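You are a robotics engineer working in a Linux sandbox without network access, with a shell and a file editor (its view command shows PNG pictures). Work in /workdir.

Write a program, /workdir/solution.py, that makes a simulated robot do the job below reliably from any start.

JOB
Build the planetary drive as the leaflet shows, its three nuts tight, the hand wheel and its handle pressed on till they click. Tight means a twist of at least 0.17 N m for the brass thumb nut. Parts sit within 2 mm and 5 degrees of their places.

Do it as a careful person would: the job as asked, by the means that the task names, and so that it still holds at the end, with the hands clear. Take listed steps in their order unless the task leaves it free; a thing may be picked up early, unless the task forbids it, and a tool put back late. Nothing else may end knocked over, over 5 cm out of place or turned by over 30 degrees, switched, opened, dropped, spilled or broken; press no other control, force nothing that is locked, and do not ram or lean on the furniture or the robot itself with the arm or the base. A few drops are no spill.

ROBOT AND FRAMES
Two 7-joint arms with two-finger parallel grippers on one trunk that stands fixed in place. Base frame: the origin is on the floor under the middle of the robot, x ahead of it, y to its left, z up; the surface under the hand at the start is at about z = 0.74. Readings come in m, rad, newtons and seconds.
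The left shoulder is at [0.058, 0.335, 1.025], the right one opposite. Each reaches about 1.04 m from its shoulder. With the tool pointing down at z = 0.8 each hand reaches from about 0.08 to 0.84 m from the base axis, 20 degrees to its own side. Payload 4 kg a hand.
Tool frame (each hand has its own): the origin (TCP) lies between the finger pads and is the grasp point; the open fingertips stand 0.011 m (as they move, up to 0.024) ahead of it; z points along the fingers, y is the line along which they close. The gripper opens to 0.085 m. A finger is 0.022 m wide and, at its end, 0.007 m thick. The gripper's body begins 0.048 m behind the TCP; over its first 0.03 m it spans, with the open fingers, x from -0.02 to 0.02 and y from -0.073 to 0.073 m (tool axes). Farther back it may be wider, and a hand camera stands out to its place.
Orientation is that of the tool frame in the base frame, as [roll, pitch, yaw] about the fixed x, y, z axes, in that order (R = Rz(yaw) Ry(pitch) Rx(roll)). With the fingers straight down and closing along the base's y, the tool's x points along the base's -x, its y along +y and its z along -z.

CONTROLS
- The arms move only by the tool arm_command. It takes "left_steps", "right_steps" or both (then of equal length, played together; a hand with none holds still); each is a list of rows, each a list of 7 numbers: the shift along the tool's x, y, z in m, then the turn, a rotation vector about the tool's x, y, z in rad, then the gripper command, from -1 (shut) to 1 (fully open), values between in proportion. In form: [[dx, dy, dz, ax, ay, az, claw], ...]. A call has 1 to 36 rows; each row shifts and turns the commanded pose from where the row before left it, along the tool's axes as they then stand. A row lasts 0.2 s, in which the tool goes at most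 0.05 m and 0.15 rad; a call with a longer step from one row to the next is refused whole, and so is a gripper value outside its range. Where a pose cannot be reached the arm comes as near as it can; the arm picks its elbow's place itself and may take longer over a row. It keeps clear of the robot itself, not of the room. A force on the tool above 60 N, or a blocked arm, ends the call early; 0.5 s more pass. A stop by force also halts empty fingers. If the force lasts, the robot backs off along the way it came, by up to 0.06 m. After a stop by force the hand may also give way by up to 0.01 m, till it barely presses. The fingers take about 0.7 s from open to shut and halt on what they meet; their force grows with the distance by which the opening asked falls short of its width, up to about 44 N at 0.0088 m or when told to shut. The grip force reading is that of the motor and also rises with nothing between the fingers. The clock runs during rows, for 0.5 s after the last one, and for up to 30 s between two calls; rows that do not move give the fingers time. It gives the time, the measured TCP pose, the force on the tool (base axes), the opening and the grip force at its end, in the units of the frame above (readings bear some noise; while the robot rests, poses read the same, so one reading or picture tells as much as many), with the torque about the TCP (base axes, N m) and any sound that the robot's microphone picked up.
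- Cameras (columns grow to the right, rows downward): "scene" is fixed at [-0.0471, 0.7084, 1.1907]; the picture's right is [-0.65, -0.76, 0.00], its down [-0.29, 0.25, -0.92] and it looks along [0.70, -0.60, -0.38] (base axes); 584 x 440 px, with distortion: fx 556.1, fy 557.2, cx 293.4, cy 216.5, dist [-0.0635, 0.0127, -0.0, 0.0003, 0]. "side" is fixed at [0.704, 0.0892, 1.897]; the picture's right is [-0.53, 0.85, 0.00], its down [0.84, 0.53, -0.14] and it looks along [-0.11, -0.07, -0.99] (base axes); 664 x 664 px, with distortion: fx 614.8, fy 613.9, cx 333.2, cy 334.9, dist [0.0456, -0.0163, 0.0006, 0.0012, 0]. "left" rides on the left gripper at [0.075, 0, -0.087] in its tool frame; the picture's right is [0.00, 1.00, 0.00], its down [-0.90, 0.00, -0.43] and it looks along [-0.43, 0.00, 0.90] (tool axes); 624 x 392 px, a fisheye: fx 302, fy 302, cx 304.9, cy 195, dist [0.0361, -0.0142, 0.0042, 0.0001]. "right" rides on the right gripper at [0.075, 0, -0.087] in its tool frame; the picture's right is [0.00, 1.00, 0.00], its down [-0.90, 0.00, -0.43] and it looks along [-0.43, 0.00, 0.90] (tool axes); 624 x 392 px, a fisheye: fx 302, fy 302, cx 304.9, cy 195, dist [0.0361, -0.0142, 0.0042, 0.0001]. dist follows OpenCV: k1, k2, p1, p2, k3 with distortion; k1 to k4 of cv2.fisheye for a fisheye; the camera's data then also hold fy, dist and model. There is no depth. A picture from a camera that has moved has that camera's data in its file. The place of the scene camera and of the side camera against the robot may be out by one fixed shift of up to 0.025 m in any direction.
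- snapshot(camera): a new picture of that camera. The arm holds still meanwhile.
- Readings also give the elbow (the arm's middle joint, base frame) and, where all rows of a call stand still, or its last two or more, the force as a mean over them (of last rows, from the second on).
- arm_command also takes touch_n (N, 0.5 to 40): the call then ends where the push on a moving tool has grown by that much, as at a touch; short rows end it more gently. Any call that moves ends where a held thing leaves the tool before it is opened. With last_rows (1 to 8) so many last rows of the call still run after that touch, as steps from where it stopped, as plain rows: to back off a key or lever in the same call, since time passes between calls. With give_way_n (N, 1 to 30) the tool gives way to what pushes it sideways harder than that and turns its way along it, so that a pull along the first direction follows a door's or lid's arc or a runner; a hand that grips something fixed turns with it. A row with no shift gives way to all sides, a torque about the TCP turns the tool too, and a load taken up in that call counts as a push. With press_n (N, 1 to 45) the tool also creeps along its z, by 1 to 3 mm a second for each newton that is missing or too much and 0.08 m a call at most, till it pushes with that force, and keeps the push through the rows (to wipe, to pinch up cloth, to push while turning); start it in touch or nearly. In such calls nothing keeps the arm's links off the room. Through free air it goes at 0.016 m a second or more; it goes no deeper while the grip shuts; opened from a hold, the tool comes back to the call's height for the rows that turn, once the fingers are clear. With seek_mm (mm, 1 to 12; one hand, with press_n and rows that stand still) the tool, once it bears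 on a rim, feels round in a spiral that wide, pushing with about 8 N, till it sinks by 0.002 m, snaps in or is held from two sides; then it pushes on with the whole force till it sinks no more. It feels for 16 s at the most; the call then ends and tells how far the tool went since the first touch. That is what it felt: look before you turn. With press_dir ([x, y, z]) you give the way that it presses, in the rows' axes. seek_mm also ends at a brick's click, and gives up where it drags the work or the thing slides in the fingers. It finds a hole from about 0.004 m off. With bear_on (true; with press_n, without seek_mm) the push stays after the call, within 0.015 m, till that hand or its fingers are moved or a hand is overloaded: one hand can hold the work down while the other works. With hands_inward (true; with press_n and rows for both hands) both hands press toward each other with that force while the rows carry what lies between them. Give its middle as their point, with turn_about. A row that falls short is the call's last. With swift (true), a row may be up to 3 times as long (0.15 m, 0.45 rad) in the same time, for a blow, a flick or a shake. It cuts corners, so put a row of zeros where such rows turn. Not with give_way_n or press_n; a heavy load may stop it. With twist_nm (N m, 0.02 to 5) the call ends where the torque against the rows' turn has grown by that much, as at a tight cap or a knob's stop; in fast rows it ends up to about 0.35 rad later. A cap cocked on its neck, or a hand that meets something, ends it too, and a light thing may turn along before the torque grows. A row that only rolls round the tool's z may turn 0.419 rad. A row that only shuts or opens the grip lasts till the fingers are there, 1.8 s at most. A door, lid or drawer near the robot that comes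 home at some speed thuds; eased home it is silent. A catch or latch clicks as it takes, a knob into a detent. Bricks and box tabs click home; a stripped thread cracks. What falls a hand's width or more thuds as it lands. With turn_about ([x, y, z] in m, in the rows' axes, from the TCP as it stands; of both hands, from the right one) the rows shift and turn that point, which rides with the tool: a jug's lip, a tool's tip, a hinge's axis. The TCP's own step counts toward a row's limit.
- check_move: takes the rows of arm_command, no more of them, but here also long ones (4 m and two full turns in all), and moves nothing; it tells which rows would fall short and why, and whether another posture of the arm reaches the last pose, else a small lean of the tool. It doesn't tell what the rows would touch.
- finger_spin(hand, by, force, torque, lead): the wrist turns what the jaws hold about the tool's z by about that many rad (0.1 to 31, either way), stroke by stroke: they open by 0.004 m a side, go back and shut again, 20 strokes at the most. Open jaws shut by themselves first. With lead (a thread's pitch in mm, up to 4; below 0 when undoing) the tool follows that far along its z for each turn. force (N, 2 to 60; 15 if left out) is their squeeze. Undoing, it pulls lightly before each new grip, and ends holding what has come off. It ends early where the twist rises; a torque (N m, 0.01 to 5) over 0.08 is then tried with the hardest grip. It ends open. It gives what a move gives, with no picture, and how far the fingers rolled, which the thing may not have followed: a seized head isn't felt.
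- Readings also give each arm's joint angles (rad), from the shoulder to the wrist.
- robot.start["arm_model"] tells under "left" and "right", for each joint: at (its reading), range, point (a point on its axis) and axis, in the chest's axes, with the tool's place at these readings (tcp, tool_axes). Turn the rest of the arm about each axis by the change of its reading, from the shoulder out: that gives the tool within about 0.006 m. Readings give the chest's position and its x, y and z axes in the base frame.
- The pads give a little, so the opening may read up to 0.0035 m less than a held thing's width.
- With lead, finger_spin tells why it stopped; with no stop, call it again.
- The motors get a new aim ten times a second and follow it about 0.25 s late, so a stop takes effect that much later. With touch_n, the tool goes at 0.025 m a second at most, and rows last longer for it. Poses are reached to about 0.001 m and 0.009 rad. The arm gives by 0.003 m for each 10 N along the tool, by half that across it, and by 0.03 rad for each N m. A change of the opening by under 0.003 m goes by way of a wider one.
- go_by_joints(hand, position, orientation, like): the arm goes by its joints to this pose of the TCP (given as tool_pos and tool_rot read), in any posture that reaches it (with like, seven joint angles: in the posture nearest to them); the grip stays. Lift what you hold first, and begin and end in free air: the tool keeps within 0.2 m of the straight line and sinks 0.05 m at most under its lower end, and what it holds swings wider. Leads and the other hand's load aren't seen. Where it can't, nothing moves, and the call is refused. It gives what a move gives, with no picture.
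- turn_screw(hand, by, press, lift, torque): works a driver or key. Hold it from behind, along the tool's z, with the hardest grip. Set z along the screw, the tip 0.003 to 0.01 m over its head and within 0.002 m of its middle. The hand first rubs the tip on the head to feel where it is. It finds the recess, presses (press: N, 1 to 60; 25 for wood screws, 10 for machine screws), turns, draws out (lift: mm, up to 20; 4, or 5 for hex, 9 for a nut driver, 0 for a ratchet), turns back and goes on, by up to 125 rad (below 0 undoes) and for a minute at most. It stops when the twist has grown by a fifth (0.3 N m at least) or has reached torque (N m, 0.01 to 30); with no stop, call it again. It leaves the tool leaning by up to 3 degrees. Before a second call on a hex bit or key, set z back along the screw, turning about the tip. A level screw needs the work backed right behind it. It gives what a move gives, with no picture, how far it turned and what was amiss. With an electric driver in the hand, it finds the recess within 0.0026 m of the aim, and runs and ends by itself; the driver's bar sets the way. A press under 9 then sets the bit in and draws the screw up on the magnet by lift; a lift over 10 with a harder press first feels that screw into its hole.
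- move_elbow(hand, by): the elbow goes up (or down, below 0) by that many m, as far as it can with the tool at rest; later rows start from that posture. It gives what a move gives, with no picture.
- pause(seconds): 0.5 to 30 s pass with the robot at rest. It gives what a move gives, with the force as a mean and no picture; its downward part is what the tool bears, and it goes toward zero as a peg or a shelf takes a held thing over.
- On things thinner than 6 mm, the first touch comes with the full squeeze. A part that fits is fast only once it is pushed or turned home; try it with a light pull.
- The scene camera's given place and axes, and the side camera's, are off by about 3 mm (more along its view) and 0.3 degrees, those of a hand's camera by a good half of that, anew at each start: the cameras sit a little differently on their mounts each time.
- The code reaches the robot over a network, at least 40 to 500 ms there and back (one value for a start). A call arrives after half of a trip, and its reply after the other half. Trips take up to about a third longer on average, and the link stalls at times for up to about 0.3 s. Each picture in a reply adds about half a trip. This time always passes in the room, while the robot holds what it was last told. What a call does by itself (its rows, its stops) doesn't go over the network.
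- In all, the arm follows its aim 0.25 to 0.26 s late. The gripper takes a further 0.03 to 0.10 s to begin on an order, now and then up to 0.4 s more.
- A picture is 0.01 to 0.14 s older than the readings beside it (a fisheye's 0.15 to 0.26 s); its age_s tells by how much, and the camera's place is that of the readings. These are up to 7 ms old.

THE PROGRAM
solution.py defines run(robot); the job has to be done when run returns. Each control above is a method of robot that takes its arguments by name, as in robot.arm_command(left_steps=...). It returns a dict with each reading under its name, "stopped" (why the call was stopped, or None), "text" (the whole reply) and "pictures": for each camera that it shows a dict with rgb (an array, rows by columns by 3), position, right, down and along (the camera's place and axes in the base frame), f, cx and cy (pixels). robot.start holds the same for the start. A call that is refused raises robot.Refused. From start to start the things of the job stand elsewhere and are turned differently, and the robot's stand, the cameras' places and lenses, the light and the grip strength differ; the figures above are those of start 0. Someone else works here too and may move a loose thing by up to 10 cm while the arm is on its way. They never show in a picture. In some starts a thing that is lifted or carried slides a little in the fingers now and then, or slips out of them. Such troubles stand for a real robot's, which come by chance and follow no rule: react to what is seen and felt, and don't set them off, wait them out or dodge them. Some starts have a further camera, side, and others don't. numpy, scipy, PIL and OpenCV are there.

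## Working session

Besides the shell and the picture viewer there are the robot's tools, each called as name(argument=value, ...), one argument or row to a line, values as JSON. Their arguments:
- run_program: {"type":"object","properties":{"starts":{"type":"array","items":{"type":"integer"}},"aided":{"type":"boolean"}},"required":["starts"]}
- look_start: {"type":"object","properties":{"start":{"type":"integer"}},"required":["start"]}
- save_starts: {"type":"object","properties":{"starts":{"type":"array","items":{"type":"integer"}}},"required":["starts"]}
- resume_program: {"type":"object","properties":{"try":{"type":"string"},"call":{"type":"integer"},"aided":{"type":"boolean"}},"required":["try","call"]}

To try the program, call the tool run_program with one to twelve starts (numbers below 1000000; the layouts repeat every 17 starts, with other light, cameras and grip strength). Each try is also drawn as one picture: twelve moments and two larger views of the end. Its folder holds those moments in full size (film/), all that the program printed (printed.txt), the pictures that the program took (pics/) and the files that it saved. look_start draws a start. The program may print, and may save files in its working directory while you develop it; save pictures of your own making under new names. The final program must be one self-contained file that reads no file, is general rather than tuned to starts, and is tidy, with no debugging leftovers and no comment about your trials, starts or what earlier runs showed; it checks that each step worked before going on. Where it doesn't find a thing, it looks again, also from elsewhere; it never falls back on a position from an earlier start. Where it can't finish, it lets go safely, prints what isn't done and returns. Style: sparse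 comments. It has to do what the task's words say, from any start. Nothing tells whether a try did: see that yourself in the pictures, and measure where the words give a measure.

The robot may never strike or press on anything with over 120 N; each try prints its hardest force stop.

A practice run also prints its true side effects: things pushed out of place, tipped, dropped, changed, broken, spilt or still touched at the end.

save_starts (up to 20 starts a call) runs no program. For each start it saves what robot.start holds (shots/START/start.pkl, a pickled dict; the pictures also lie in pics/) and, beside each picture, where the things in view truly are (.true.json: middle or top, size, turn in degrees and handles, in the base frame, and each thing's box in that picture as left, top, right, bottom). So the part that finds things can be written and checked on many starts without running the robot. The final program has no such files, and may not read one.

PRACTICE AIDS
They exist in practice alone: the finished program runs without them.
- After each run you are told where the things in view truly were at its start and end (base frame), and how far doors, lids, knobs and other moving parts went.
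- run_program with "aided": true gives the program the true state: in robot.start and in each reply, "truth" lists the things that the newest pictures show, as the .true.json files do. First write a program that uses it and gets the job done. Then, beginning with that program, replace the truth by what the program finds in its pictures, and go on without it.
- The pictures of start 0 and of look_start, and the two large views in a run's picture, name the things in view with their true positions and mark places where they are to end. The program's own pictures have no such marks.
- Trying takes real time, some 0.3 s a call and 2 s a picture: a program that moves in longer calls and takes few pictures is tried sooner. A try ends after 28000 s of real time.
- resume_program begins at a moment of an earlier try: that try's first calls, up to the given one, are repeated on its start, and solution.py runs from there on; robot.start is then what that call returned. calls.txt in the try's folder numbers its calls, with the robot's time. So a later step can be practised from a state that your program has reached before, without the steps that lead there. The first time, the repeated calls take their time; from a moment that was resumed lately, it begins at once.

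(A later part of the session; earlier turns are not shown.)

```bash
cd /workdir; cat src/e_find.py
```

```text
# ---------------------------------------------------------------- finding parts

TABLE = 740.0
SHAPES = make_shapes()
HUES = {'ring': (184, 14), 'planet': (22, 9), 'sun carrier': (45, 8), 'sun': (2, 9), 'bridge': (222, 14),
        'nut': (40, 9), 'handle': (125, 25)}
# Turn after which a part looks the same again; 0 for round ones.
PERIOD = {'base': THIRD, 'bearing': 0, 'pulley carrier': THIRD, 'ring': THIRD, 'planet': TOOTH, 'sun carrier': THIRD,
          'sun': TOOTH, 'bridge': THIRD, 'nut': 0, 'wheel': 2 * np.pi, 'handle': 0}
# Thickness, and radii of the circles on top.
DISCS = {'wheel': (12.0, (26.2, 4.0)), 'bearing': (7.8, (12.9, 10.9, 6.9, 5.2))}
FLAT = (4, 4, 0, 0, 0, 0.15)


def ramp(value, start, end):
    return np.clip((value - start) / (end - start), 0, 1)


def tint(view):
    """Hue, saturation and brightness of each pixel, with the grey of the table taken as white."""
    if view.tint is None:
        rgb = view.smooth[:250, 60:-60].reshape(-1, 3)[::7] + 1
        grey = rgb[(np.ptp(rgb, axis=1) < 0.3 * rgb.max(1)) & (rgb.max(1) > 0.8 * np.median(rgb.max(1)))]
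        white = np.percentile(grey if len(grey) else rgb, 60, axis=0).astype(np.float32)
        view.tint = cv2.cvtColor(view.smooth / white, cv2.COLOR_RGB2HSV)
    return view.tint


def likeness(kind, view):
    """Per pixel, how much it looks like that kind of part."""
    hue, saturation, value = np.moveaxis(tint(view), 2, 0)
    if kind in HUES:
        middle, width = HUES[kind]
        pale = 0.1 if kind == 'nut' else 0.2
        return np.exp(-(wrap(hue - middle, 360) / width) ** 4) * ramp(saturation, pale, pale + 0.2)
    if kind == 'glare':
        return np.maximum(ramp(value, 1.15, 1.3), ramp(view.smooth.min(2), 215, 235))
    busy = ramp(cv2.GaussianBlur(np.abs(value - cv2.GaussianBlur(value, (0, 0), 3.0)), (0, 0), 1.5), 0.015, 0.07)
    if kind == 'clutter':
        return busy
    plain = cv2.erode(ramp(saturation, 0.35, 0.25), np.ones((5, 5)))
    dark = ramp(value, 0.95, 0.6)
    return plain * {'base': dark, 'wheel': np.maximum(dark, 0.7 * busy), 'bearing': busy, 'grey': 1,
                    'pulley carrier': np.maximum(busy, ramp(value, 1.15, 1.3))}[kind]


def clarity(view, points):
    """How well a view shows things on the table at these points: best from near and from above."""
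    ray = view.camera[:3, 3] - points
    distance = np.linalg.norm(ray, axis=-1)
    return view.sees(points) * (np.maximum(ray[..., 2], 0) / distance) ** 3 * 300 / distance


def clearest(views, points):
    """Up to three views that show these points well."""
    ranked = sorted(((clarity(v, points).mean(), v) for v in views), key=lambda pair: -pair[0])
    return [v for value, v in ranked[:3] if value >= 0.25 * ranked[0][0]]


def face_pin(views, T):
    """The wheel at T, turned so that its pin is where the views show it, and how well they show it."""
    near, anywhere = (search(SHAPES['pin'], views, T, 1.0, np.arange(-most, most, 0.06)) for most in (0.27, np.pi))
    found, support = anywhere if anywhere[1] > near[1] + 0.06 else near
    x, y, _ = apply(inverse(T) @ found, [WHEEL_PIN, 0, 0])
    return T @ upright(0, 0, 0, np.arctan2(y, x)), support


def locate(kind, views, T, radius, others=(), any_turn=True):
    """Looks for the upright part within `radius` of T. Gives its pose and a score, 0 to 1."""
    shape, period = SHAPES[kind], PERIOD[kind]
    turns = np.arange(0, period, 5 / shape.radius if period > 1 else 0.13) if period and any_turn else (0.0,)
    T, support = search(shape, views, T, radius, np.arange(-2, 3) * np.pi / 45 if kind == 'wheel' else turns, others)
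    if support <= 0:
        return T, 0.0
    if kind == 'wheel':
        T = face_pin(views, T)[0]
    return fit_pose(shape, views, T, FLAT if period else FLAT[:2] + (0,) * 4, (3, 1.5), others)


def colour_match(kind, views, T):
    """How well the part's top has its colour, less how far its surroundings have that colour too. Glare hides colour."""
    shape = SHAPES[kind]

    def median(points, glare):
        found = [v.sample(np.maximum(likeness(kind if kind in HUES else 'grey', v), glare * likeness('glare', v)),
                          v.project(points)[None])[0][v.sees(points)] for v in views]
        return np.median(np.concatenate(found)) if any(map(len, found)) else 0.0

    around = apply(T, polar(shape.radius + 9, np.arange(0, 6.28, 0.1)))
    return median(apply(T, shape.tops), 0.8) - 0.6 * median(around, 0) * (kind in HUES)


def fit_in_hand(shape, view, hold, spread):
    """Refines a part's pose in the tool frame. The spread is along and about the tool's level axes and the part's own."""
    up = hold[:3, 2]
    ahead = np.cross([0, 1, 0], up)
    axes = np.c_[ahead, np.cross(up, ahead), up] / [np.linalg.norm(ahead), np.linalg.norm(ahead), 1]
    pivot = frame([0, 0, 20], axes)

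    def moved(x):
        return pivot @ frame(x[:3], rot(x[3:] * [1, 1, 0])) @ inverse(pivot) @ hold @ upright(0, 0, 0, x[5])

    x, score = align(shape, [view], lambda x, v: (v.tool @ moved(x), v.camera), spread)
    return moved(x), score


def find_leaflet(views, base):
    sheet = Sheet()
    views = sorted(views, key=lambda v: -clarity(v, base[:3, 3] + [[200, -200, 0], [200, 0, 0], [200, 200, 0]]).sum())[:5]
    slope = rot([0, -np.pi / 3, 0])
    guesses = [frame(base[:3, 3] + [x, y, 3], slope) for x in (160, 220, 280) for y in range(-150, 151, 60)]
    guesses = [search(sheet, views, search(sheet, views, T, 45)[0], 12) for T in guesses]
    T, score = fit_pose(sheet, views, max(guesses, key=lambda g: g[1])[0], (5, 5, 2, 0, 0.05, 0.05), (6, 4, 2))
    return T if score > 0.25 else None


class Chart:
    """The views laid over the table, seen from above."""
    CELL = 2.0

    def __init__(self, views, low, high):
        self.views = views
        xy = np.meshgrid(*(np.arange(a, b, self.CELL) for a, b in zip(low, high)), indexing='ij')
        self.points = np.dstack([*xy, np.full_like(xy[0], TABLE + 10)])
        self.pixels = [v.project(self.points) for v in views]
        coarse = self.points[::3, ::3]
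        self.weights = np.array([cv2.resize(cv2.erode(clarity(v, coarse), np.ones((3, 3))), xy[0].shape[::-1])
                                 for v in views]) ** 2
        self.open = np.ones(xy[0].shape, bool)

    def close(self, points, margin):
        taken = np.zeros(self.open.shape, np.uint8)
        cells = np.rint((points[:, :2] - self.points[0, 0, :2]) / self.CELL).astype(int)
        taken[tuple(cells[((cells >= 0) & (cells < taken.shape)).all(1)].T)] = 1
        self.open &= cv2.distanceTransform(1 - taken, cv2.DIST_L2, 3) > margin / self.CELL

    def blend(self, kind):
        seen = sum(w * v.sample(likeness(kind, v), uv) for v, uv, w in zip(self.views, self.pixels, self.weights))
        return seen / (self.weights.sum(0) + 1e-3)

    def border(self):
        """The y of the yellow line that parts this job from the next, if it shows."""
        yellow = np.percentile(self.blend('sun carrier'), 65, axis=0)
        return self.points[0, np.argmax(yellow), 1] if yellow.max() > 0.3 else None

    def peaks(self, kind):
        """Places that have the part's colour and size, the likeliest first."""
        shape = SHAPES[kind]
        line = np.arange(-(shape.radius // self.CELL) - 8, shape.radius // self.CELL + 9) * self.CELL
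        r = np.hypot(*np.meshgrid(line, line))
        counts, ends = np.histogram(np.linalg.norm(shape.tops[:, :2], axis=1), np.arange(0, shape.radius + 4, 4))
        inside = np.interp(r, ends[1:] - 2, counts / (ends[1:] - 2), right=0)
        around = (r > shape.radius + 6) & (r < shape.radius + 14)
        match = cv2.filter2D(self.blend(kind), -1, inside / inside.sum() - 0.7 * around / around.sum())
        tops = (match == cv2.dilate(match, np.ones((11, 11)))) & (match > 0.15) & self.open
        return self.points[tops][np.argsort(-match[tops])]

    def find(self, kind, count, border=None, least=0.3):
        """Poses of up to `count` upright parts of this kind; their places are closed to later searches."""
        shape, tried, found = SHAPES[kind], [], []
        for place in [p for p in self.peaks(kind) if border is None or p[1] > border - 38][:count + 6]:
            views = clearest(self.views, place + polar(0.7 * shape.radius, np.arange(6)))
            T, score = locate(kind, views, upright(*place[:2], TABLE), 9 + 0.1 * shape.radius)
            tried.append((score * colour_match(kind, views, T), T))
            if sum(s > 0.5 for s, _ in tried) >= count:
                break
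        log(kind, ' '.join(f'{s:.2f}({T[0,3]:.0f},{T[1,3]:.0f})' for s, T in tried))
        for score, T in sorted(tried, key=lambda t: -t[0]):
            if score > least and len(found) < count and all(apart(T[:3, 3], F[:3, 3]) > shape.radius for F in found):
                found.append(T)
                self.close(apply(T, shape.hull), 9)
        return found


def unexplained(kind, view, known):
    """The pixels that look like this kind of part, those where one of the known (kind, pose) pairs looks the same,
    and each pixel's distance to the known parts."""
    depths = np.full((2, *view.rgb.shape[:2]), 1e4, np.float32)
    for other, T in known:
        points = apply(T, SHAPES[other].skin)
        points = points[view.sees(points)]
        if len(points):
            distance = np.linalg.norm(points - view.camera[:3, 3], axis=1)
            dots = np.full_like(depths[0], 1e4)
            np.minimum.at(dots, tuple(np.rint(view.project(points)).astype(int).T[::-1]), distance)
            pair = {kind, other}
            similar = abs(HUES[other][0] - HUES[kind][0]) < 24 if pair <= set(HUES) else not pair & set(HUES)
            size = 2 * int(view.focal[0] * SHAPES[other].grain / distance.mean()) + 3
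            depths[int(similar)] = np.minimum(depths[int(similar)], cv2.erode(dots, np.ones((size, size))))
    doubtful = depths[1] < np.minimum(cv2.dilate(depths[0], np.ones((7, 7))), 1e4)
    mask = cv2.morphologyEx((likeness(kind, view) > 0.4).astype(np.uint8), cv2.MORPH_CLOSE, np.ones((3, 3)))
    return cv2.morphologyEx(mask * ~doubtful, cv2.MORPH_OPEN, np.ones((3, 3))), doubtful & (mask > 0), depths.min(0)


def blobs(shape, views, masks, centre, radius):
    """Clouds of places that the views agree on, those of the part's size first."""
    line = np.arange(-radius, radius, 3.0)
    grid = np.stack(np.meshgrid(centre[0] + line, centre[1] + line, TABLE + np.arange(2, 125, 3.0)), -1)
    flat = grid.reshape(len(line), -1, 3)
    votes = np.array([v.sample(m, v.project(flat)) for v, m in zip(views, masks)]).reshape(-1, *grid.shape[:3]) > 0
    near = votes.sum(0) >= 2
    votes = votes[:, near]
    seen = np.array([v.sees(grid[near]) for v in views])
    near[near] = ((votes & seen).sum(0) >= np.maximum(0.7 * seen.sum(0), 2))
    labels = label(near)[0]
    sizes = np.bincount(labels.ravel())[1:] / (len(shape.skin) * shape.grain ** 3 / 27)
    return [grid[labels == i + 1] for i in np.argsort(-sizes)[:3] if sizes[i] > 0.1]


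def fit_outline(shape, outlines, T, rounds):
    """Moves T till the part fills its outlines: (view, pixels to cover, tree of those it may cover).

    Gives the pose and the misfit."""
    skin = shape.skin[::len(shape.skin) // 500 + 1]
    for _ in range(rounds):
        points, middle = apply(T, skin), apply(T, shape.middle)
        rows, errors = [], []
        for view, pixels, tree in outlines:
            uv, slope = view.project(points), (view.project(middle + np.eye(3)) - view.project(middle)).T
            scale = np.linalg.norm(slope, 2)
            pixels = pixels[::len(pixels) // 200 + 1]
            own = np.r_[np.arange(0, len(uv), 3), cKDTree(uv).query(pixels)[1]]
            error = (np.vstack([tree.data[tree.query(uv[::3])[1]], pixels]) - uv[own]) / scale
            distance = np.linalg.norm(error, axis=1) + 1e-6
            pull = error / distance[:, None] @ slope / scale
            rows.append(np.c_[pull, np.cross(points[own] - middle, pull) / shape.radius])
            errors.append(np.maximum(distance - 0.5 * shape.grain, 0))
        rows, errors = np.vstack(rows), np.concatenate(errors)
        weights = (errors > 0) / (1 + (errors / (0.25 * shape.radius)) ** 2)
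        step = 1.5 * np.linalg.solve((rows.T * weights) @ rows + 3 * np.eye(6), (rows.T * weights) @ errors)
        T = frame(middle + step[:3], rot(step[3:] / shape.radius)) @ shifted(T, -middle)
        T = shifted(T, UP * max(TABLE - apply(T, skin)[:, 2].min(), 0))
    return T, np.minimum(errors, 3).mean()


def attitudes(kind):
    """Orientations spread evenly over all that a part can have."""
    spins = np.arange(4) * np.pi / 6 if PERIOD[kind] == THIRD else (0.0,)
    return [rot_z(2.4 * i) @ rot([0, np.arccos(1 - i / 14.5), 0]) @ rot_z(spin) for i in range(30) for spin in spins]


def fit_freely(kind, views, T, others):
    """Edge fit of a part that may lie any way up."""
    shape, period = SHAPES[kind], PERIOD[kind]
    turns = np.arange(0, period, 0.13) if period == TOOTH else (0.0,)
    T = search(shape, views, T, 2.0, turns, others)[0]
    x, score = align(shape, views, lambda x, view: (T @ nudged(np.eye(4), x), view.camera),
                     (2, 2, 2, 0.1, 0.1, 0.1 * bool(period)), others=others)
    return T @ nudged(np.eye(4), x), score


def outlines_of(cloud, views, layers):
    outlines = []
    for view, (mask, doubtful, depth) in zip(views, layers):
        labels = label(mask)[0]
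        hit = view.sample(labels.astype(np.float32), np.rint(view.project(cloud[::len(cloud) // 2000 + 1]))[None])
        own = np.isin(labels, hit[hit > 0])
        if own.sum() > 20 and view.sees(cloud).mean() > 0.8:
            hidden = depth < np.linalg.norm(cloud.mean(0) - view.camera[:3, 3]) - 5
            outlines.append((view, np.argwhere(own)[:, ::-1], cKDTree(np.argwhere(own | doubtful | hidden)[:, ::-1])))
    return sorted(outlines, key=lambda outline: -len(outline[1]))[:4]


def leans(*rings):
    """Turns that tilt the vertical; each ring is (tilt, number of directions)."""
    return [rot(polar(tilt, 2 * np.pi * i / count)) for tilt, count in rings for i in range(count)]


def circles(radii, views, centre, radius, lean):
    """(match, frame) of the places round which the views show circles of these radii, square to the z of `lean`."""
    line = np.arange(-radii[0] // 1 - 2, radii[0] // 1 + 4)
    x, y = np.meshgrid(line, line)
    r = np.hypot(x, y) + 1e-6
    weight = sum(np.exp(-((r - each) / 1.3) ** 2) / np.sqrt(each) for each in radii)
    kernels = (x * x - y * y) * weight / r ** 2, 2 * x * y * weight / r ** 2
    middle = frame([*centre[:2], TABLE + 66], lean)
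    span = np.abs(lean.T) @ [radius, radius, 60]
    x, y = np.meshgrid(*(np.arange(-s, s, 1.0) for s in np.minimum(span[:2], max(radius, 75))))
    heights, matches = np.arange(-span[2], span[2], 3.0), []
    views = [v for v in views if apply(inverse(middle) @ v.camera, [0, 0, 0])[2] > 50]
    if not views:
        return []
    greys = [likeness('grey', v) for v in views]
    for z in heights:
        plane = apply(middle, np.dstack([x, y, np.full_like(x, z)]))
        pixels = [v.project(plane) for v in views]
        field = sum(edge_field(v.sample(v.smooth, uv)) for v, uv in zip(views, pixels)) / np.sqrt(len(views))
        match = sum(cv2.filter2D(field[..., i], -1, kernels[i], borderType=cv2.BORDER_CONSTANT) for i in (0, 1))
        grey = cv2.blur(np.mean([v.sample(g, uv) for v, g, uv in zip(views, greys, pixels)], axis=0), (17, 17))
        matches.append(match * ramp(grey, 0.1, 0.5) * (np.abs(plane[..., 2] - middle[2, 3]) < 62))
    best = np.max(matches, axis=0)
    tops = best == cv2.dilate(best, np.ones((15, 15)))
    places = apply(middle, np.c_[x[tops], y[tops], heights[np.argmax(matches, axis=0)[tops]]])
    return [(match, frame(place, lean)) for match, place in zip(best[tops], places)]


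def overlap(shape, pose, others):
    """The share of the part that would be inside the table or the other parts."""
    skin = apply(pose, shape.skin)
    return np.mean(sum(other.holds(apply(inverse(P), skin)) for other, P in others) + (skin[:, 2] < TABLE))


def floats(shape, pose, others):
    return not any(overlap(shape, shifted(pose, -down * UP), others) for down in (3, 6))


def find_disc(kind, views, known, places, tilts):
    """Tries a grey disc, which does not stand out by its colour, at the best of these circles, tilted further by
    each of `tilts`. Gives the likeliest pose and its score."""
    shape, thickness, best = SHAPES[kind], DISCS[kind][0], (None, 0.0)
    for _, face in sorted(places, key=lambda place: -place[0])[:8]:
        near = [v for v in views if v.sees(face[None, :3, 3])[0]]
        others = [(SHAPES[k], T) for k, T in known if apart(T[:3, 3], face[:3, 3]) < SHAPES[k].radius + shape.radius + 20]
        poses = [face @ frame(0 * UP, tilt) @ upright(0, 0, -thickness) for tilt in tilts]
        if len(near) < 2 or colour_match(kind, near, poses[0]) < 0.5:
            continue
        T = max((search(shape, near, T, 3.0, axes=face[:3, :2].T) for T in poses), key=lambda found: found[1])[0]
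        if kind == 'wheel':
            T, support = face_pin(near, T)
            if support < 0.16:
                T = T @ frame(thickness * UP, rot_z(np.arctan2(T[2, 1], T[2, 0])) @ rot([np.pi, 0, 0]))
        pose, score = fit_freely(kind, near, T, others)
        log(f'    disc {kind} at {np.round(face[:3, 3])} match {_:.0f} tilt {np.degrees(tilt_of(pose)):.0f} inside {overlap(shape, pose, others):.2f} floats {floats(shape, pose, others)} score {score:.2f}')
        score -= overlap(shape, pose, others) + 0.3 * floats(shape, pose, others)
        best = max(best, (pose, score), key=lambda found: found[1])
    return best


def find_by_colour(kind, views, known, centre, radius):
    shape, best = SHAPES[kind], (None, 0.0)
    layers = [unexplained(kind, v, known) for v in views]
    for cloud in blobs(shape, views, [layer[0] for layer in layers], centre, radius):
        outlines, middle = outlines_of(cloud, views, layers), cloud.mean(0)
        if len(outlines) < 2:
            continue
        fits = [(frame(middle - R @ shape.middle, R), 0) for R in attitudes(kind)]
        for keep, rounds in ((None, 4), (20, 12)):
            fits = sorted((fit_outline(shape, outlines, T, rounds) for T, _ in fits[:keep]), key=lambda fit: fit[1])
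        guesses = []
        for T, _ in fits:
            if len(guesses) < 4 and all(np.linalg.norm(T[:3, 2] - G[:3, 2]) > 0.3 for G in guesses):
                guesses.append(T)
        for R in (np.eye(3), DOWN):
            T = frame(apply(fits[0][0], shape.middle) - R @ shape.middle, R @ rot_z(yaw_of(fits[0][0])))
            guesses += [T, shifted(T, UP * (TABLE - apply(T, shape.skin)[:, 2].min()))]
        others = [(SHAPES[k], T) for k, T in known if apart(T[:3, 3], middle) < SHAPES[k].radius + shape.radius + 20]
        for T in guesses:
            pose, score = fit_freely(kind, [outline[0] for outline in outlines], T, others)
            misfit, low = fit_outline(shape, outlines, pose, 1)[1], apply(pose, shape.skin)[:, 2].min() - TABLE
            log(f'    stray {kind} misfit {misfit:.2f} tilt {np.degrees(tilt_of(pose)):.0f} at {np.round(apply(pose, shape.middle))} low {low:.1f} score {score:.2f}')
            score -= 0.3 * misfit + 0.1 * max(-1 - low, 0) + 0.2 * floats(shape, pose, others)
            if score > best[1]:
                best = pose, score
    return best


def find_stray(kind, views, known, centre, radius):
    """Looks for a part that may have fallen; the first of the known ones is the base. Gives a pose and its score."""
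    def flat():
        places = circles(DISCS[kind][1], views, centre, radius, np.eye(3))
        return find_disc(kind, views, known, places, leans((0.0, 1), (0.2, 6), (0.42, 10), (0.65, 12)))

    def coloured():
        return find_by_colour(kind, views, known, centre, radius)

    def steep():
        spot = known[0][1][:3, 3] if apart(known[0][1][:3, 3], centre) < radius - 20 else centre
        places = [place for lean in leans((0.6, 8), (1.0, 12), (1.4, 14))
                  for place in circles(DISCS[kind][1], views, spot, min(radius, 70), lean)]
        return find_disc(kind, views, known, places, leans((0.0, 1), (0.2, 6)))

    pose, score = None, 0.0
    for look in (flat, coloured, steep) if kind in DISCS else (coloured,):
        if score < 0.4:
            pose, score = max((pose, score), look(), key=lambda found: found[1])
    if kind == 'bearing' and score and pose[2, 2] < 0:
        pose = pose @ frame(SHAPES[kind].height * UP, DOWN)
    return pose, score


def calibrate(views, base):
    """Fits the cameras' mounts (one list of views for each hand) and the base's pose to each other."""
    mounts = [group[0].mount for group in views]
    hand = {id(v): i for i, group in enumerate(views) for v in group}

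    def mount(x, i):
        return nudged(mounts[i], x[6 + 6 * i:12 + 6 * i])

    spread = [5, 5, 0.1, 0, 0, 0.05] + [0.3, 0.3, 0.3, 0.003, 0.003, 0.003] * len(views)
    x, score = align(SHAPES['base'], sum(views, []), lambda x, v: (nudged(base, x), v.tool @ mount(x, hand[id(v)])),
                     spread, (6, 4, 2.5, 1.5))
    return nudged(base, x), [mount(x, i) for i in range(len(views))], score
```

```bash
cd /workdir; cat src/a_core.py src/b_shapes.py src/c_parts.py; cat dev/case.py; cat /tmp/t2.py
```

```text
"""Builds the planetary drive shown on the leaflet. Lengths are in mm, angles in rad."""
from contextlib import suppress
from itertools import product

import cv2
import numpy as np
from scipy.ndimage import grey_closing, label
from scipy.spatial import cKDTree
from scipy.spatial.transform import Rotation

UP = np.array([0.0, 0.0, 1.0])
DOWN = np.diag([-1.0, 1.0, -1.0])
THIRD = 2 * np.pi / 3
TOOTH = 2 * np.pi / 12


def rot(vector):
    return cv2.Rodrigues(np.array(vector, float))[0]


def rot_z(angle):
    return rot([0.0, 0.0, angle])


def rotvec(matrix):
    return Rotation.from_matrix(matrix).as_rotvec()


def frame(position, axes=None):
    T = np.eye(4)
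    T[:3, 3] = position
    if axes is not None:
        T[:3, :3] = axes
    return T


def upright(x, y, z, yaw=0.0):
    return frame([x, y, z], rot_z(yaw))


def shifted(T, by):
    return frame(T[:3, 3] + by, T[:3, :3])


def nudged(T, d):
    return frame(T[:3, 3] + d[:3], rot(d[3:6]) @ T[:3, :3])


def inverse(T):
    return frame(-T[:3, :3].T @ T[:3, 3], T[:3, :3].T)


def apply(T, points):
    return np.asarray(points, float) @ T[:3, :3].T + T[:3, 3]


def yaw_of(T):
    return np.arctan2(T[1, 0] - T[0, 1], T[0, 0] + T[1, 1])


def tilt_of(T):
    return np.arccos(np.clip(T[2, 2], -1, 1))


def wrap(angle, period=2 * np.pi):
    return (angle + period / 2) % period - period / 2


def polar(radius, angle):
    return np.array([radius * np.cos(angle), radius * np.sin(angle), 0.0 * angle]).T


def apart(a, b):
    return float(np.hypot(a[0] - b[0], a[1] - b[1]))


def fingertip(opening):
    """How far the fingertips stand ahead of the TCP."""
    return float(np.interp(opening, [0, 9, 20, 30, 40, 60, 85], [23.8, 24.2, 24.2, 23.6, 22.5, 18.8, 11.0]))


def finger_boxes(opening):
    """The fingers, their links and the palm as boxes (low corner, high corner) in the tool frame."""
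    w, tip = opening / 2, fingertip(opening)
    half = np.array([[[-11, w, tip - 38], [11, w + 7.5, tip]],
                     [[-7.5, w + 7, tip - 40], [7.5, w + 14, tip - 4]],
                     [[-19.5, w, -80], [19.5, w + 16, tip - 33]],
                     [[-14, w + 16, -80], [14, w + 37, tip - 37]],
                     [[-14, w, -100], [14, min(w + 50, 78), tip - 55]],
                     [[-14, w, -100], [14, min(w + 62, 78), tip - 70]],
                     [[-19.5, 0.6 * w, -80], [19.5, w, tip - 45]],
                     [[-20, 0, -100], [20, 45, -47]]])
    return np.vstack([half, np.sort(half * [1, -1, 1], axis=1)])


# ---------------------------------------------------------------- shapes of the parts

def circle(radius, at=(0.0, 0.0)):
    return polar(radius, np.linspace(0, 2 * np.pi, 48, endpoint=False))[:, :2] + np.asarray(at)[:2]


def toothed(count, flank, angle=0.0):
    """Outline with a tooth at this angle; flank lists (radius, half width) from the tooth's foot to its middle."""
    half = [(r, np.arcsin(w / r)) for r, w in flank]
    tooth = [(r, -a) for r, a in half] + half[::-1]
    return np.array([polar(r, angle + a + 2 * np.pi * k / count)[:2] for k in range(count) for r, a in tooth])


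def bar(start, end, half_width, angle):
    corners = np.array([[start, -half_width], [end, -half_width], [end, half_width], [start, half_width]])
    return corners @ rot_z(angle)[:2, :2].T


def resample(outline, spacing):
    closed = np.vstack([outline, outline[:1]])
    run = np.r_[0, np.cumsum(np.linalg.norm(np.diff(closed, axis=0), axis=1))]
    at = np.linspace(0, run[-1], max(12, int(run[-1] / spacing)), endpoint=False) + 0.3

    def along(s):
        return np.stack([np.interp(s % run[-1], run, closed[:, i]) for i in (0, 1)], 1)

    tangent = along(at + 0.2) - along(at - 0.2)
    return along(at), tangent / np.linalg.norm(tangent, axis=1)[:, None]


class Shape:
    """A part as upright prisms (outline, bottom, top), less the prisms in `holes`."""
    CELL = 0.25

    def __init__(self, solids, holes=(), lines=(), spacing=1.0):
        self.radius = max(np.linalg.norm(o, axis=1).max() for o, _, _ in solids)
        self.levels = np.unique([z for _, a, b in [*solids, *holes] for z in (a, b)]).astype(float)
        self.height = max(b for _, _, b in solids)
        self.half = int(self.radius / self.CELL) + 3
        self.layers = np.zeros((len(self.levels) + 1, 2 * self.half + 1, 2 * self.half + 1), np.uint8)
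        for value, prisms in ((1, solids), (0, holes)):
            for outline, bottom, top in prisms:
                corners = np.round((outline / self.CELL + self.half) * 16).astype(np.int32)
                for i in range(*np.searchsorted(self.levels, [bottom, top]) + 1):
                    cv2.fillPoly(self.layers[i], [corners], value, shift=4)
        self.walls, rims = [], []
        for sign, prisms in ((1, solids), (-1, holes)):
            for outline, bottom, top in prisms:
                xy, tangent = resample(outline, spacing)
                tangent = np.c_[tangent, np.zeros(len(xy))]
                out = sign * np.cross(tangent, UP)
                if sign > 0:
                    self.walls.append((outline, bottom, top))
                for z in (bottom, top):
                    p = np.c_[xy, np.full(len(xy), z)]
                    sides = [a * out + b * UP for a in (-0.4, 0.4) for b in (-0.3, 0.3)]
                    filled = np.array([self.holds(p + s) for s in sides])
                    free = sum(s * ~f[:, None] for s, f in zip(sides, filled))
                    rims.append(np.c_[p, tangent, free][filled.sum(0) == 1])
        for outline, z in lines:
            xy, tangent = resample(outline, spacing)
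            n = len(xy)
            rims.append(np.c_[xy, np.full(n, z), tangent, np.zeros((n, 3)), np.full(n, 0.3)])
        self.rims = np.vstack(rims)
        line = np.arange(-self.radius, self.radius, min(2.5, self.radius / 8))
        xy = np.stack(np.meshgrid(line, line), -1).reshape(-1, 2)
        top = np.max([z * self.holds(np.c_[xy, np.full(len(xy), z - 0.1)]) for z in self.levels], axis=0)
        self.tops = np.c_[xy, top][top > 0]
        sides = [(resample(outline, 2.0)[0], z) for outline, bottom, top in solids for z in np.arange(top, bottom, -8)]
        self.hull = np.vstack([self.tops] + [np.c_[xy, np.full(len(xy), z)] for xy, z in sides])
        self.grain = max(1.5, self.radius / 22)
        line = np.arange(-self.radius, self.radius, self.grain)
        inside = np.stack(np.meshgrid(line, line, np.arange(0.5, self.height, self.grain)), -1).reshape(-1, 3)
        inside = inside[self.holds(inside)]
        self.middle = inside.mean(0)
        buried = np.all([self.holds(inside + self.grain * d) for d in (*np.eye(3), *-np.eye(3))], axis=0)
        self.skin = np.vstack([inside[~buried], self.rims[::2, :3]])

    def holds(self, p):
        ij = np.clip(np.rint(p[..., :2] / self.CELL).astype(int) + self.half, 0, 2 * self.half)
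        return self.layers[np.searchsorted(self.levels, p[..., 2]), ij[..., 1], ij[..., 0]] > 0

    def hides(self, points, eye):
        rays = eye - points
        rays /= np.linalg.norm(rays, axis=1)[:, None]
        reach = min(np.hypot(2 * self.radius, self.height), np.linalg.norm(eye - points.mean(0)))
        steps = np.r_[np.arange(0.5, 12, 0.7), np.arange(12, reach, 2.0)]
        return self.holds(points[:, None] + rays[:, None] * steps[:, None]).any(1)

    def edges(self, eye):
        """Edge points seen from `eye` (in the part's frame) and their directions."""
        found = [self.rims]
        for outline, bottom, top in self.walls:
            side = np.roll(outline, -1, 0) - outline
            to_eye = eye[:2] - outline
            front = side[:, 1] * to_eye[:, 0] - side[:, 0] * to_eye[:, 1] > 0
            before = np.roll(side, 1, 0)
            convex = before[:, 0] * side[:, 1] - before[:, 1] * side[:, 0] > 0
            z = np.arange(bottom + 1.2, top - 1.0, 1.2)
            for i in np.flatnonzero((front != np.roll(front, 1)) & convex):
                out = np.array([-to_eye[i, 1], to_eye[i, 0], 0.0]) / np.linalg.norm(to_eye[i])
                out *= 0.45 * np.sign(out[:2] @ (before[i] + side[i])[::-1].dot(np.diag([1, -1])))
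                found.append(np.c_[np.tile(outline[i], (len(z), 1)), z, np.tile(np.r_[UP, out], (len(z), 1))])
        found = np.vstack(found)
        lifted = found[:, :3] + found[:, 6:]
        seen = ~self.holds(lifted) & ~self.hides(lifted, eye)
        return found[seen, :3], found[seen, 3:6]


STUD_CIRCLE, PIN_CIRCLE, WHEEL_PIN = 62.0, 30.0, 17.9
SPOKES = (0.0, THIRD, 2 * THIRD)
GEAR = toothed(12, [(12.0, 1.9), (14.0, 1.7), (15.6, 0.9), (17.0, 0.3)])
PIN = circle(3.6, (WHEEL_PIN, 0)), 12, 26.2


def carrier(plate):
    solids = [(circle(13), plate - 4.8, plate), (circle(4.7), plate, plate + 13.5)]
    for a in SPOKES:
        at = polar(PIN_CIRCLE, a)
        solids += [(bar(0, PIN_CIRCLE, 8, a), plate - 4.8, plate), (circle(8, at), plate - 4.8, plate),
                   (circle(3.9, at), plate, plate + 16.5)]
    return solids


def make_shapes():
    studs = [polar(STUD_CIRCLE, a) for a in SPOKES]
    ring_gaps = toothed(36, [(43.3, 3.25), (47.7, 2.9)], np.pi / 36)
    return {
        'base': Shape([(circle(73.9), 0, 7.8), (circle(7), 7.8, 9), (circle(4.5), 9, 16.3)]
                      + [(circle(8.85, s), 7.8, 30.4) for s in studs] + [(circle(2.8, s), 30.4, 94) for s in studs],
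                      lines=[(circle(4, -s), 7.8) for s in studs], spacing=1.5),
        'bearing': Shape([(circle(12.9), 0, 7.8)], [(circle(5.2), 0, 7.8)], [(circle(10.9), 7.8), (circle(6.9), 7.8)]),
        'pulley carrier': Shape([(circle(19.7), 0, 14)] + carrier(18.8)),
        'ring': Shape([(circle(55), 0, 10)] + [(circle(8.9, s), 0, 24.6) for s in studs],
                      [(ring_gaps, 0, 10)] + [(circle(3.35, s), 0, 24.6) for s in studs], spacing=1.3),
        'planet': Shape([(GEAR, 0.4, 10), (circle(7.75), 10, 18)], [(circle(4.25), 0.4, 18)]),
        'sun carrier': Shape([(GEAR, 0.4, 10), (circle(10), 10, 20.2)] + carrier(25)),
        'sun': Shape([(GEAR, 0.4, 10), (circle(9.8), 10, 24.3), (circle(4.8), 24.3, 41.2), (circle(3.9), 41.2, 49.6)]),
        'bridge': Shape([(circle(18.75), 0, 6.9)] + [(bar(0, STUD_CIRCLE, 6.85, a), 0, 6.9) for a in SPOKES]
                        + [(bar(20.4, 43.3, 4.7, a), 6.9, 12.7) for a in SPOKES]
                        + [(circle(9.85, s), 0, 6.9) for s in studs],
                        [(circle(13.7), 2.5, 6.9), (circle(6.7), 0, 2.5)] + [(circle(3.7, s), 0, 6.9) for s in studs],
                        spacing=1.3),
        'nut': Shape([(circle(8), 0, 5), (circle(11.5), 5, 14.7)], [(circle(3.55), 0, 14.7)]),
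        'wheel': Shape([(toothed(18, [(25.0, 3.5), (25.7, 2.3), (27.0, 1.2)], 0.04), 0, 12), PIN], [(circle(4.1), 0, 12)]),
        'pin': Shape([PIN]),
        'handle': Shape([(circle(7.9), 0, 18), (circle(9.3), 18, 23.8)]),
    }


class Sheet:
    """The A3 leaflet; its frame lies in the middle of its foot, x up the page."""

    def __init__(self):
        self.rim, self.along = (np.c_[a, np.zeros(len(a))] for a in resample(bar(0, 297, 210, 0), 4))
        self.hull = np.mgrid[0:300:6, -210:211:6, 0:1].reshape(3, -1).T

    def edges(self, eye):
        return self.rim, self.along


import sys,glob,json; sys.path.insert(0,'/workdir/dev')
def log(*a):
    if LOUD: print(*a)
LOUD=True
exec(open('/workdir/dev/dv.py').read())
for f in sorted(glob.glob('/workdir/src/[f-j]_*.py')): exec(open(f).read())
def pv(run,name):
    c=json.load(open(f'/workdir/runs/{run}/pics/{name}.json')); c['rgb']=cv2.imread(f'/workdir/runs/{run}/pics/{name}.png')[...,::-1]
    return View(c,camT(c)@inverse(MOUNT0),MOUNT0,85)
def stack(base,n):
    """Known (kind, pose) pairs after n steps."""
    j=Job.__new__(Job); j.base=Part('base',base); j.built=[]; j.loose=[]
    for s in j.steps()[:n]: j.built.append(Part(s.kind,s.seat()))
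    return [('base',base)]+[(p.kind,p.pose) for p in j.built]
class R: pass
def bench(start,known,fallen):
    r=R(); r.start=pickle.load(open(f'/workdir/shots/{start%17}/start.pkl','rb'))
    job=Job(r); job.base=Part('base',[T for k,T in known if k=='base'][0]); job.built=[Part(k,T) for k,T in known if k!='base']; job.loose=[fallen]
    job.active=job.arms[0]
    for a in job.arms: a.can_follow=lambda *p:True
    return job
def after(run,text):
    L=open(f'/workdir/runs/{run}/log.txt').read().split('\n'); i=[n for n,l in enumerate(L) if text in l][0]
    n=int([l for l in L[i:] if '(look' in l][0].split('look')[1].split()[0]); return n,wraw(run,n)['parts']
exec(open('/workdir/dev/case.py').read())
import time; np.set_printoptions(suppress=True)
def draw(job,part,T,w):
    ims=[]
    pts=job.obstacles(part); pts=pts[np.linalg.norm(pts-part.middle,axis=1)<70]
    for a,b in((1,2),(0,2),(1,0)):
        im=np.full((400,400,3),255,np.uint8); c=apply(inverse(T),part.middle)
        f=lambda p:(int(200+4*(p[a]-c[a])),int(200+4*(p[b]-c[b])))
        for p in apply(inverse(T),pts): cv2.circle(im,f(p),1,(200,200,200),-1)
        for p in apply(inverse(T)@part.pose,part.shape.skin): cv2.circle(im,f(p),1,(0,90,255),-1)
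        for lo,hi in finger_boxes(w+SPARE)[[0,1,8,9]]: cv2.rectangle(im,f(lo),f(hi),(0,0,0),1)
        ims.append(im)
    return np.hstack(ims)
rows=[]
for name,start,known,kind,pose in pickle.load(open('/workdir/dev/cases.pkl','rb'))[:3]:
    part=Part(kind,pose); job=bench(start,known,part)
    if name=='150': job.leaflet=frame([875,-30,743],rot([0,-np.pi/3,0]))
    t1=time.time(); G=list(pinches(part)); t2=time.time(); b=best_rescue(job.arm_costs(),part,G,job.obstacles(part))
    print(name,part.kind,np.round(part.middle-job.base.place),f'tilt {np.degrees(tilt_of(part.pose)):.0f}',np.round(pose[:3,2],2),len(G),f'{t2-t1:.1f} {time.time()-t2:.1f}s')
    if b:
        c=[g[0] for g in G if g[1] is b[1]][0]
        print('   ',b[0].side,f'cost {c:.1f} lean {np.degrees(leaning(b[1])/15):.0f} width {b[2]:.1f} middle in tool',np.round(apply(inverse(b[1]),part.middle),1),'axis',np.round(b[1][:3,:3].T@part.pose[:3,2],2))
        rows.append(draw(job,part,b[1],b[2]))
cv2.imwrite('/tmp/a.png',np.vstack(rows))
```

```bash
cd /workdir; cat src/f_arm.py; cat dev/main7.py; cat dev/main4.py; cat dev/main1.py; ls dev
```

```text
# ---------------------------------------------------------------- arms

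REACH, UPPER_ARM, FOREARM, WRIST = 729.0, 420.8, 314.4, 309.5
POSTURE = [0.0, 0.4, -0.6, 1.45, 0.2, 1.4, 2.5]
MOUNT = frame([75.2, 0.0, -87.4], rot([0.0, -0.4446, 0.0]) @ rot_z(np.pi / 2))
# Rear box, camera, its stick, body, wrist camera and wrist, in the tool frame.
BODY = np.array([[[-65, -16, -125], [-20, 16, -81]], [[62, -16, -120], [99, 16, -82]], [[30, -6, -130], [70, 6, -102]],
                 [[-41, -41, -150], [41, 41, -98]], [[25, -48, -180], [80, 48, -138]], [[-48, -48, -360], [48, 48, -140]]])


class Trouble(Exception):
    """A step did not work out; it may be tried again."""


def tool_frame(position, yaw=0.0, pitch=0.0):
    """Fingers down, turned by yaw; a positive pitch swings them away from the camera's side."""
    return frame(position, rot_z(yaw) @ rot([0.0, -pitch, 0.0]) @ DOWN)


def hand_boxes(opening):
    return np.vstack([finger_boxes(opening), BODY])


def hand_corners(T, opening):
    boxes = hand_boxes(opening)
    return apply(T, np.vstack([np.c_[boxes[:, i, 0], boxes[:, j, 1], boxes[:, 1, 2]] for i in (0, 1) for j in (0, 1)]))


def clearance(T, opening, points):
    """The gap between the hand at T and the nearest of the points, 30 at most."""
    p = apply(inverse(T), points)
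    p = p[(np.abs(p[:, :2]) < 130).all(1) & (p[:, 2] < 55)]
    gap = 30.0
    for low, high in hand_boxes(opening):
        near = p[p[:, 2] < high[2] + gap]
        if len(near):
            gap = min(gap, np.sqrt((np.maximum(np.maximum(low - near, near - high), 0) ** 2).sum(1).min()))
    return gap


class Arm:
    def __init__(self, robot, side):
        self.robot, self.side = robot, side
        self.sign = 1 if side == 'left' else -1
        self.shoulder = 1000 * np.add(robot.start['chest position'], robot.start['arm_model'][side]['point'][1])
        self.mount = MOUNT
        self.read(robot.start)
        self.aim, self.asked = self.tool, min(self.opening, 85.0)
        self.held, self.hold = None, None

    def read(self, reply):
        self.reply = reply
        self.tool = frame(1000 * np.array(reply[self.side + '_tool_pos']),
                          Rotation.from_euler('xyz', reply[self.side + '_tool_rot']).as_matrix())
        self.opening = 1000 * reply[self.side + '_grip_width']
        self.squeeze = reply[self.side + '_grip_force']
        return reply

    def bearing(self, position):
        return np.arctan2(position[1] - self.shoulder[1], position[0] - self.shoulder[0])

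    def yaw_and_lean(self, T):
        """The yaw is unwrapped to the range that the wrist can turn through."""
        axis = np.array([T[1, 2], -T[0, 2], 0.0])
        lean = axis * np.arccos(np.clip(-T[2, 2], -1, 1)) / (np.linalg.norm(axis) + 1e-12)
        middle = self.bearing(T[:3, 3]) + 2.65 * self.sign
        return middle + wrap(yaw_of(rot(-lean) @ T[:3, :3] @ DOWN) - middle), lean

    def wound(self, T):
        """How far the wrist is turned from the end of its range that points the tool straight ahead."""
        return self.sign * (self.yaw_and_lean(T)[0] - self.bearing(T[:3, 3]))

    def facing(self, place, wound, pitch=0.0):
        return tool_frame(place, self.bearing(place) + self.sign * wound, pitch)

    def stretch(self, T):
        return np.linalg.norm(T[:3, 3] - WRIST * T[:3, 2] - self.shoulder)

    def reaches(self, T):
        """Whether T is in reach with the elbow up and the wrist neither straight nor at a stop."""
        span = T[:3, 3] - WRIST * T[:3, 2] - self.shoulder
        length = np.linalg.norm(span)
        if length > REACH or self.sign * T[1, 3] < -260:
            return False
        side = np.array([-span[1], span[0], 0.0]) / np.hypot(*span[:2])
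        dip = np.arccos(np.clip((length ** 2 + FOREARM ** 2 - UPPER_ARM ** 2) / (2 * length * FOREARM), -1, 1))
        sideways = side @ T[:3, 2]
        bend = np.arctan2(np.cross(side, span) @ T[:3, 2], span @ T[:3, 2]) - dip
        return 0.05 < bend < 1.95 and abs(self.wound(T) - 2.65) < 2.6 - 0.6 * abs(sideways)

    def can_follow(self, *path):
        poses = [self.aim] + [T for A, B in zip((self.aim, *path), path) for T in self.between(A, B, 120, 0.5)]
        rows = [self.row(inverse(A) @ B) for A, B in zip(poses, poses[1:])]
        return 'fall short' not in self.robot.check_move(**{self.side + '_steps': rows})['text']

    def leaned(self, T):
        """T, leaning toward the shoulder as far as it takes to be in reach."""
        if self.stretch(T) <= REACH + 1:
            return T
        axis = np.cross(T[:3, 2], T[:3, 3] - self.shoulder)
        step = rot(0.004 * axis / np.linalg.norm(axis))
        for _ in range(250):
            if self.stretch(T) <= REACH + 1:
                break
            T = frame(T[:3, 3], step @ T[:3, :3])
        return T

    def between(self, A, B, stride, twist):
        """Poses from A (left out) to B, at most `stride` mm and `twist` rad apart."""
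        (yaw_a, lean_a), (yaw_b, lean_b) = self.yaw_and_lean(A), self.yaw_and_lean(B)
        shift, turn = B[:3, 3] - A[:3, 3], abs(yaw_b - yaw_a) + np.linalg.norm(lean_b - lean_a)
        count = int(np.ceil(max(np.linalg.norm(shift) / stride, turn / twist, 0.5)))
        return [frame(A[:3, 3] + s * shift, rot(lean_a + s * (lean_b - lean_a)) @ rot_z(yaw_a + s * (yaw_b - yaw_a)) @ DOWN)
                for s in np.arange(1, count + 1) / count]

    def row(self, step=np.eye(4)):
        return [*map(float, step[:3, 3] / 1000), *map(float, rotvec(step[:3, :3])), self.asked / 42.5 - 1]

    def rows(self, path, speed, start=None):
        rows, at = [], self.aim if start is None else start
        poses = [T for A, B in zip((at, *path), path) for T in self.between(A, B, 0.05 * speed, 0.0365)]
        for T, following in zip(poses, poses[1:] + [None]):
            step = None if following is None else inverse(at) @ following
            if step is None or np.linalg.norm(step[:3, 3]) > 0.205 * speed or np.linalg.norm(rotvec(step[:3, :3])) > 0.148:
                rows.append(self.row(inverse(at) @ T))
                at = T
        return rows

    def send(self, rows, **options):
        """Plays the rows and keeps track of the commanded pose. False where the call was stopped."""
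        for first in range(0, len(rows), 36):
            batch = rows[first:first + 36]
            self.read(self.robot.arm_command(**{self.side + '_steps': batch}, **options))
            for r in batch:
                self.aim = self.aim @ frame(1000 * np.array(r[:3]), rot(r[3:6]))
            stopped = self.reply['stopped'] or 'out of reach' in self.reply['text']
            if stopped or 'press_n' in options:
                self.aim = self.tool
            if stopped:
                return False
        return True

    def move(self, *path, speed=240.0, opening=None, rest=0, **options):
        if opening is not None:
            self.asked = opening
        return self.send(self.rows(path, speed) + [self.row()] * rest, **options)

    def turn(self, grasp, angle, lead=0.0, **options):
        """Turns clockwise about the axis of a part that is in this grasp, sinking by `lead` for each turn."""
        rolls = np.allclose(grasp[:2, 2:], 0)
        count = int(np.ceil(abs(angle) / (0.41 if rolls else 0.145)))
        step = upright(0, 0, -lead * angle / (2 * np.pi * count), -angle / count)
        return self.send([self.row(inverse(grasp) @ step @ grasp)] * count, **options)

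    def trim(self):
        """Touches leave the commanded pose off the aim that is kept here; in free air the reading shows by how much."""
        if np.linalg.norm((self.tool - self.aim)[:3, 3]) > 3:
            self.send([self.row()] * 3)
        off = self.tool[:3, 3] - self.aim[:3, 3]
        self.aim = shifted(self.aim, off - np.clip(off / 2, -0.6, 0.6))

    @property
    def tangled(self):
        """The planning takes shoulder and wrist to be bent the usual way, but the arm may drift out of that."""
        angles = self.reply[self.side + '_joint angles']
        return abs(angles[0]) > 1.8 or angles[1] < -0.25 or abs(angles[4]) > 2.2

    def untangle(self):
        if not self.tangled:
            return
        self.move(self.leaned(shifted(self.aim, max(1000 - self.aim[2, 3], 0) * UP)))
        for x, y in ((0.45, 0.28), (0.42, 0.2), (0.36, 0.34)):
            with suppress(self.robot.Refused):
                self.read(self.robot.go_by_joints(hand=self.side, position=[x, y * self.sign, 1.08],
                                                  orientation=[np.pi, 0.0, np.pi], like=POSTURE))
                self.aim = self.tool
                return

    def stopped_by(self, words):
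        return words in (self.reply['stopped'] or '')

    def was_stopped(self):
        return Trouble(f'the {self.side} hand was stopped: {self.reply["stopped"] or "out of reach"}')

    def has_lost(self):
        return self.held is not None and (self.opening < self.held.width - 5 or self.stopped_by('left the tool'))

    def heard(self, *sounds):
        return any(line.startswith('heard') and s in line for line in self.reply['text'].splitlines() for s in sounds)

    def grip(self, opening):
        self.asked = opening
        self.send([self.row()])

    def settle(self, T, tolerance, tries=5, points=((0, 0, 24),), height=2.5):
        """Corrects the aim till the points (tool frame) are at their places at T."""
        for _ in range(tries):
            miss = np.linalg.norm((apply(T, points) - apply(self.tool, points)) * [1, 1, tolerance / height], axis=1).max()
            if not tolerance <= miss <= 8:
                return
            self.move(T @ inverse(self.tool) @ self.aim)

    def view(self, reply):
        return View(reply['pictures'][self.side], self.tool, self.mount, self.opening)

    def look(self):
        return self.view(self.robot.snapshot(camera=self.side))


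exec_main=None
_bring=Job.bring; _seen=set(); _rng=[None]
def _bring2(self,arm,target):
    rng=_rng[0]; k=len(self.built); part=arm.held
    if k not in _seen and rng.random()<PROB:
        _seen.add(k)
        goal = target.best(arm, shifted(inverse(arm.hold), 1.5 * UP), arm.aim)[1]
        if goal is not None:
            T=arm.leaned(shifted(goal, UP * (target.rise + 10)) @ inverse(arm.hold))
            path=route(arm,T,self.obstacles(part)); R=rng.uniform(apart(goal[:3,3],self.base.place),75+0.7*part.shape.radius)
            n=next((i for i,P in enumerate(path) if apart((P@arm.hold)[:3,3],self.base.place)<R),len(path)-1)
            rows=arm.rows(path[:n+1],150)
            if len(rows)>8: arm.send(rows[:-8]); rows=rows[-8:]
            rows[-1][6]=(part.width+10)/42.5-1
            arm.asked=part.width+10; arm.send(rows+[arm.row()]*3)
            log('DROP',part.kind,np.round((arm.tool@arm.hold)[:3,3]-self.base.place))
            self.loose.remove(part); arm.held=None
            raise Trouble('provoked')
    _seen.add(k)
    return _bring(self,arm,target)
Job.bring=_bring2
_run=run; _init=Job.__init__; _attempt=Job.attempt
def _init2(self,robot):
    _init(self,robot); _J.append(self); _rng[0]=np.random.default_rng(int(abs(self.arms[0].tool[0,3])*1000)%1000+SEED)
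def _attempt2(self,step):
    dump(self,f'{len(self.built):02d}'); log('=====',len(self.built),step.kind); return _attempt(self,step)
Job.__init__=_init2; Job.attempt=_attempt2
def print(*a,file=None,**k):
    import builtins
    if file or str(a[0]).startswith(('Stopped','The drive')): builtins.print(*(a if file else [a[0][:90]]),file=file,**k)
def run(robot): _run(Spy(robot))
PROB,SEED=0.35,0
def run(robot):
    robot=Spy(robot)
    job=Job(robot); _J.append(job)
    rng=np.random.default_rng(int(abs(job.arms[0].tool[0,3])*1000)%1000)
    res=[]
    try:
        job.survey(); dump(job,'00')
        kinds=list(rng.permutation(['planet','nut','handle','sun','sun carrier','wheel','bearing','pulley carrier','nut','planet']))[:6]
        for kind in kinds:
            try:
                log('===== TEST',kind)
                best=(np.inf,None)
                for part in [p for p in job.loose if p.kind==kind]:
                    own=apply(part.pose,part.shape.skin); pts=job.obstacles(part)
                    opts=[(c-3*(leaning(T)/15)**2+10*abs(leaning(T)/15-0.85)+pen,(a,T,w,part)) for c,T,w in waist_grips(part) if leaning(T)>8 for a,pen in job.arm_costs()]
                    def extra(o,b):
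                        a,T,w,_=o
                        if not a.reaches(T) or crowding(T,w+SPARE,pts)>3 or any(clearance(shifted(T,u*UP),w+SPARE,own)<0.7 for u in (0,6,14)): return np.inf
                        return 0 if a.can_follow(a.leaned(shifted(T,100*UP)),T) else np.inf
                    best=min(best,cheapest(opts,extra),key=lambda b:b[0])
                if best[1] is None: log('skip'); continue
                arm,T,w,part=best[1]; part.width=w
                job.travel(arm,job.clear_above(arm,shifted(T,35*UP),8),w+SPARE); job.seize(part,arm,T,22*UP)
                p0=upright_pitch(arm.hold); H=resting(part,arm.hold,-np.sign(p0)*rng.uniform(0.7,0.85))
                for k in range(60):
                    spot=job.base.place+polar(rng.uniform(130,260),np.pi+rng.uniform(-1.7,1.7))
                    T=upright(*spot[:2],TABLE+rng.choice([12,30,70]),rng.uniform(0,6.3))@H
                    if arm.reaches(T) and clearance(T,w+20,job.obstacles(part))>15 and cKDTree(job.obstacles(part)[:,:2]).query(spot[:2])[0]>part.shape.radius+8 and arm.can_follow(T): break
                job.travel(arm,T); arm.grip(w+16); arm.grip(0)
                log('DROPPED',kind,np.round(apply(arm.tool@arm.hold,part.shape.middle)),'tilt',np.degrees(tilt_of(arm.tool@arm.hold)))
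            except Trouble as t: log('SETUP TROUBLE',t)
            t0=_C[1]
            for tries in range(1,5):
                try:
                    job.recover(None,tries); job.stand_all_up(); break
                except (Trouble,robot.Refused) as t: log('TROUBLE',t)
            ok=not job.missing() and all(p.standing for p in job.loose)
            log('RESULT',kind,ok,tries,round(_C[1]-t0)); res.append(f'{kind}:{ok}:{tries}')
            if not ok: break
        job.park(job.active); print(res)
    except Exception:
        log(_tb.format_exc()); print(res,_tb.format_exc()[-300:])

_run=run; _init=Job.__init__; _attempt=Job.attempt
def _init2(self,robot): _init(self,robot); _J.append(self)
def _attempt2(self,step):
    dump(self,f'{len(self.built):02d}'); log('=====',len(self.built),step.kind); return _attempt(self,step)
Job.__init__=_init2; Job.attempt=_attempt2
def run(robot): _run(Spy(robot))
build.py
case.py
cases.pkl
dimfit.py
dv.py
fake.py
final.py
fitdims.py
geo.py
leaf.py
lib0.py
lint.py
main1.py
main2.py
main3.py
main4.py
main5.py
main6.py
main7.py
main8.py
main9.py
meshrep.py
mount0.pkl
rep.py
stray.py
sub.py
truth.py
v.py
wheelend.py
z_dev.py
```

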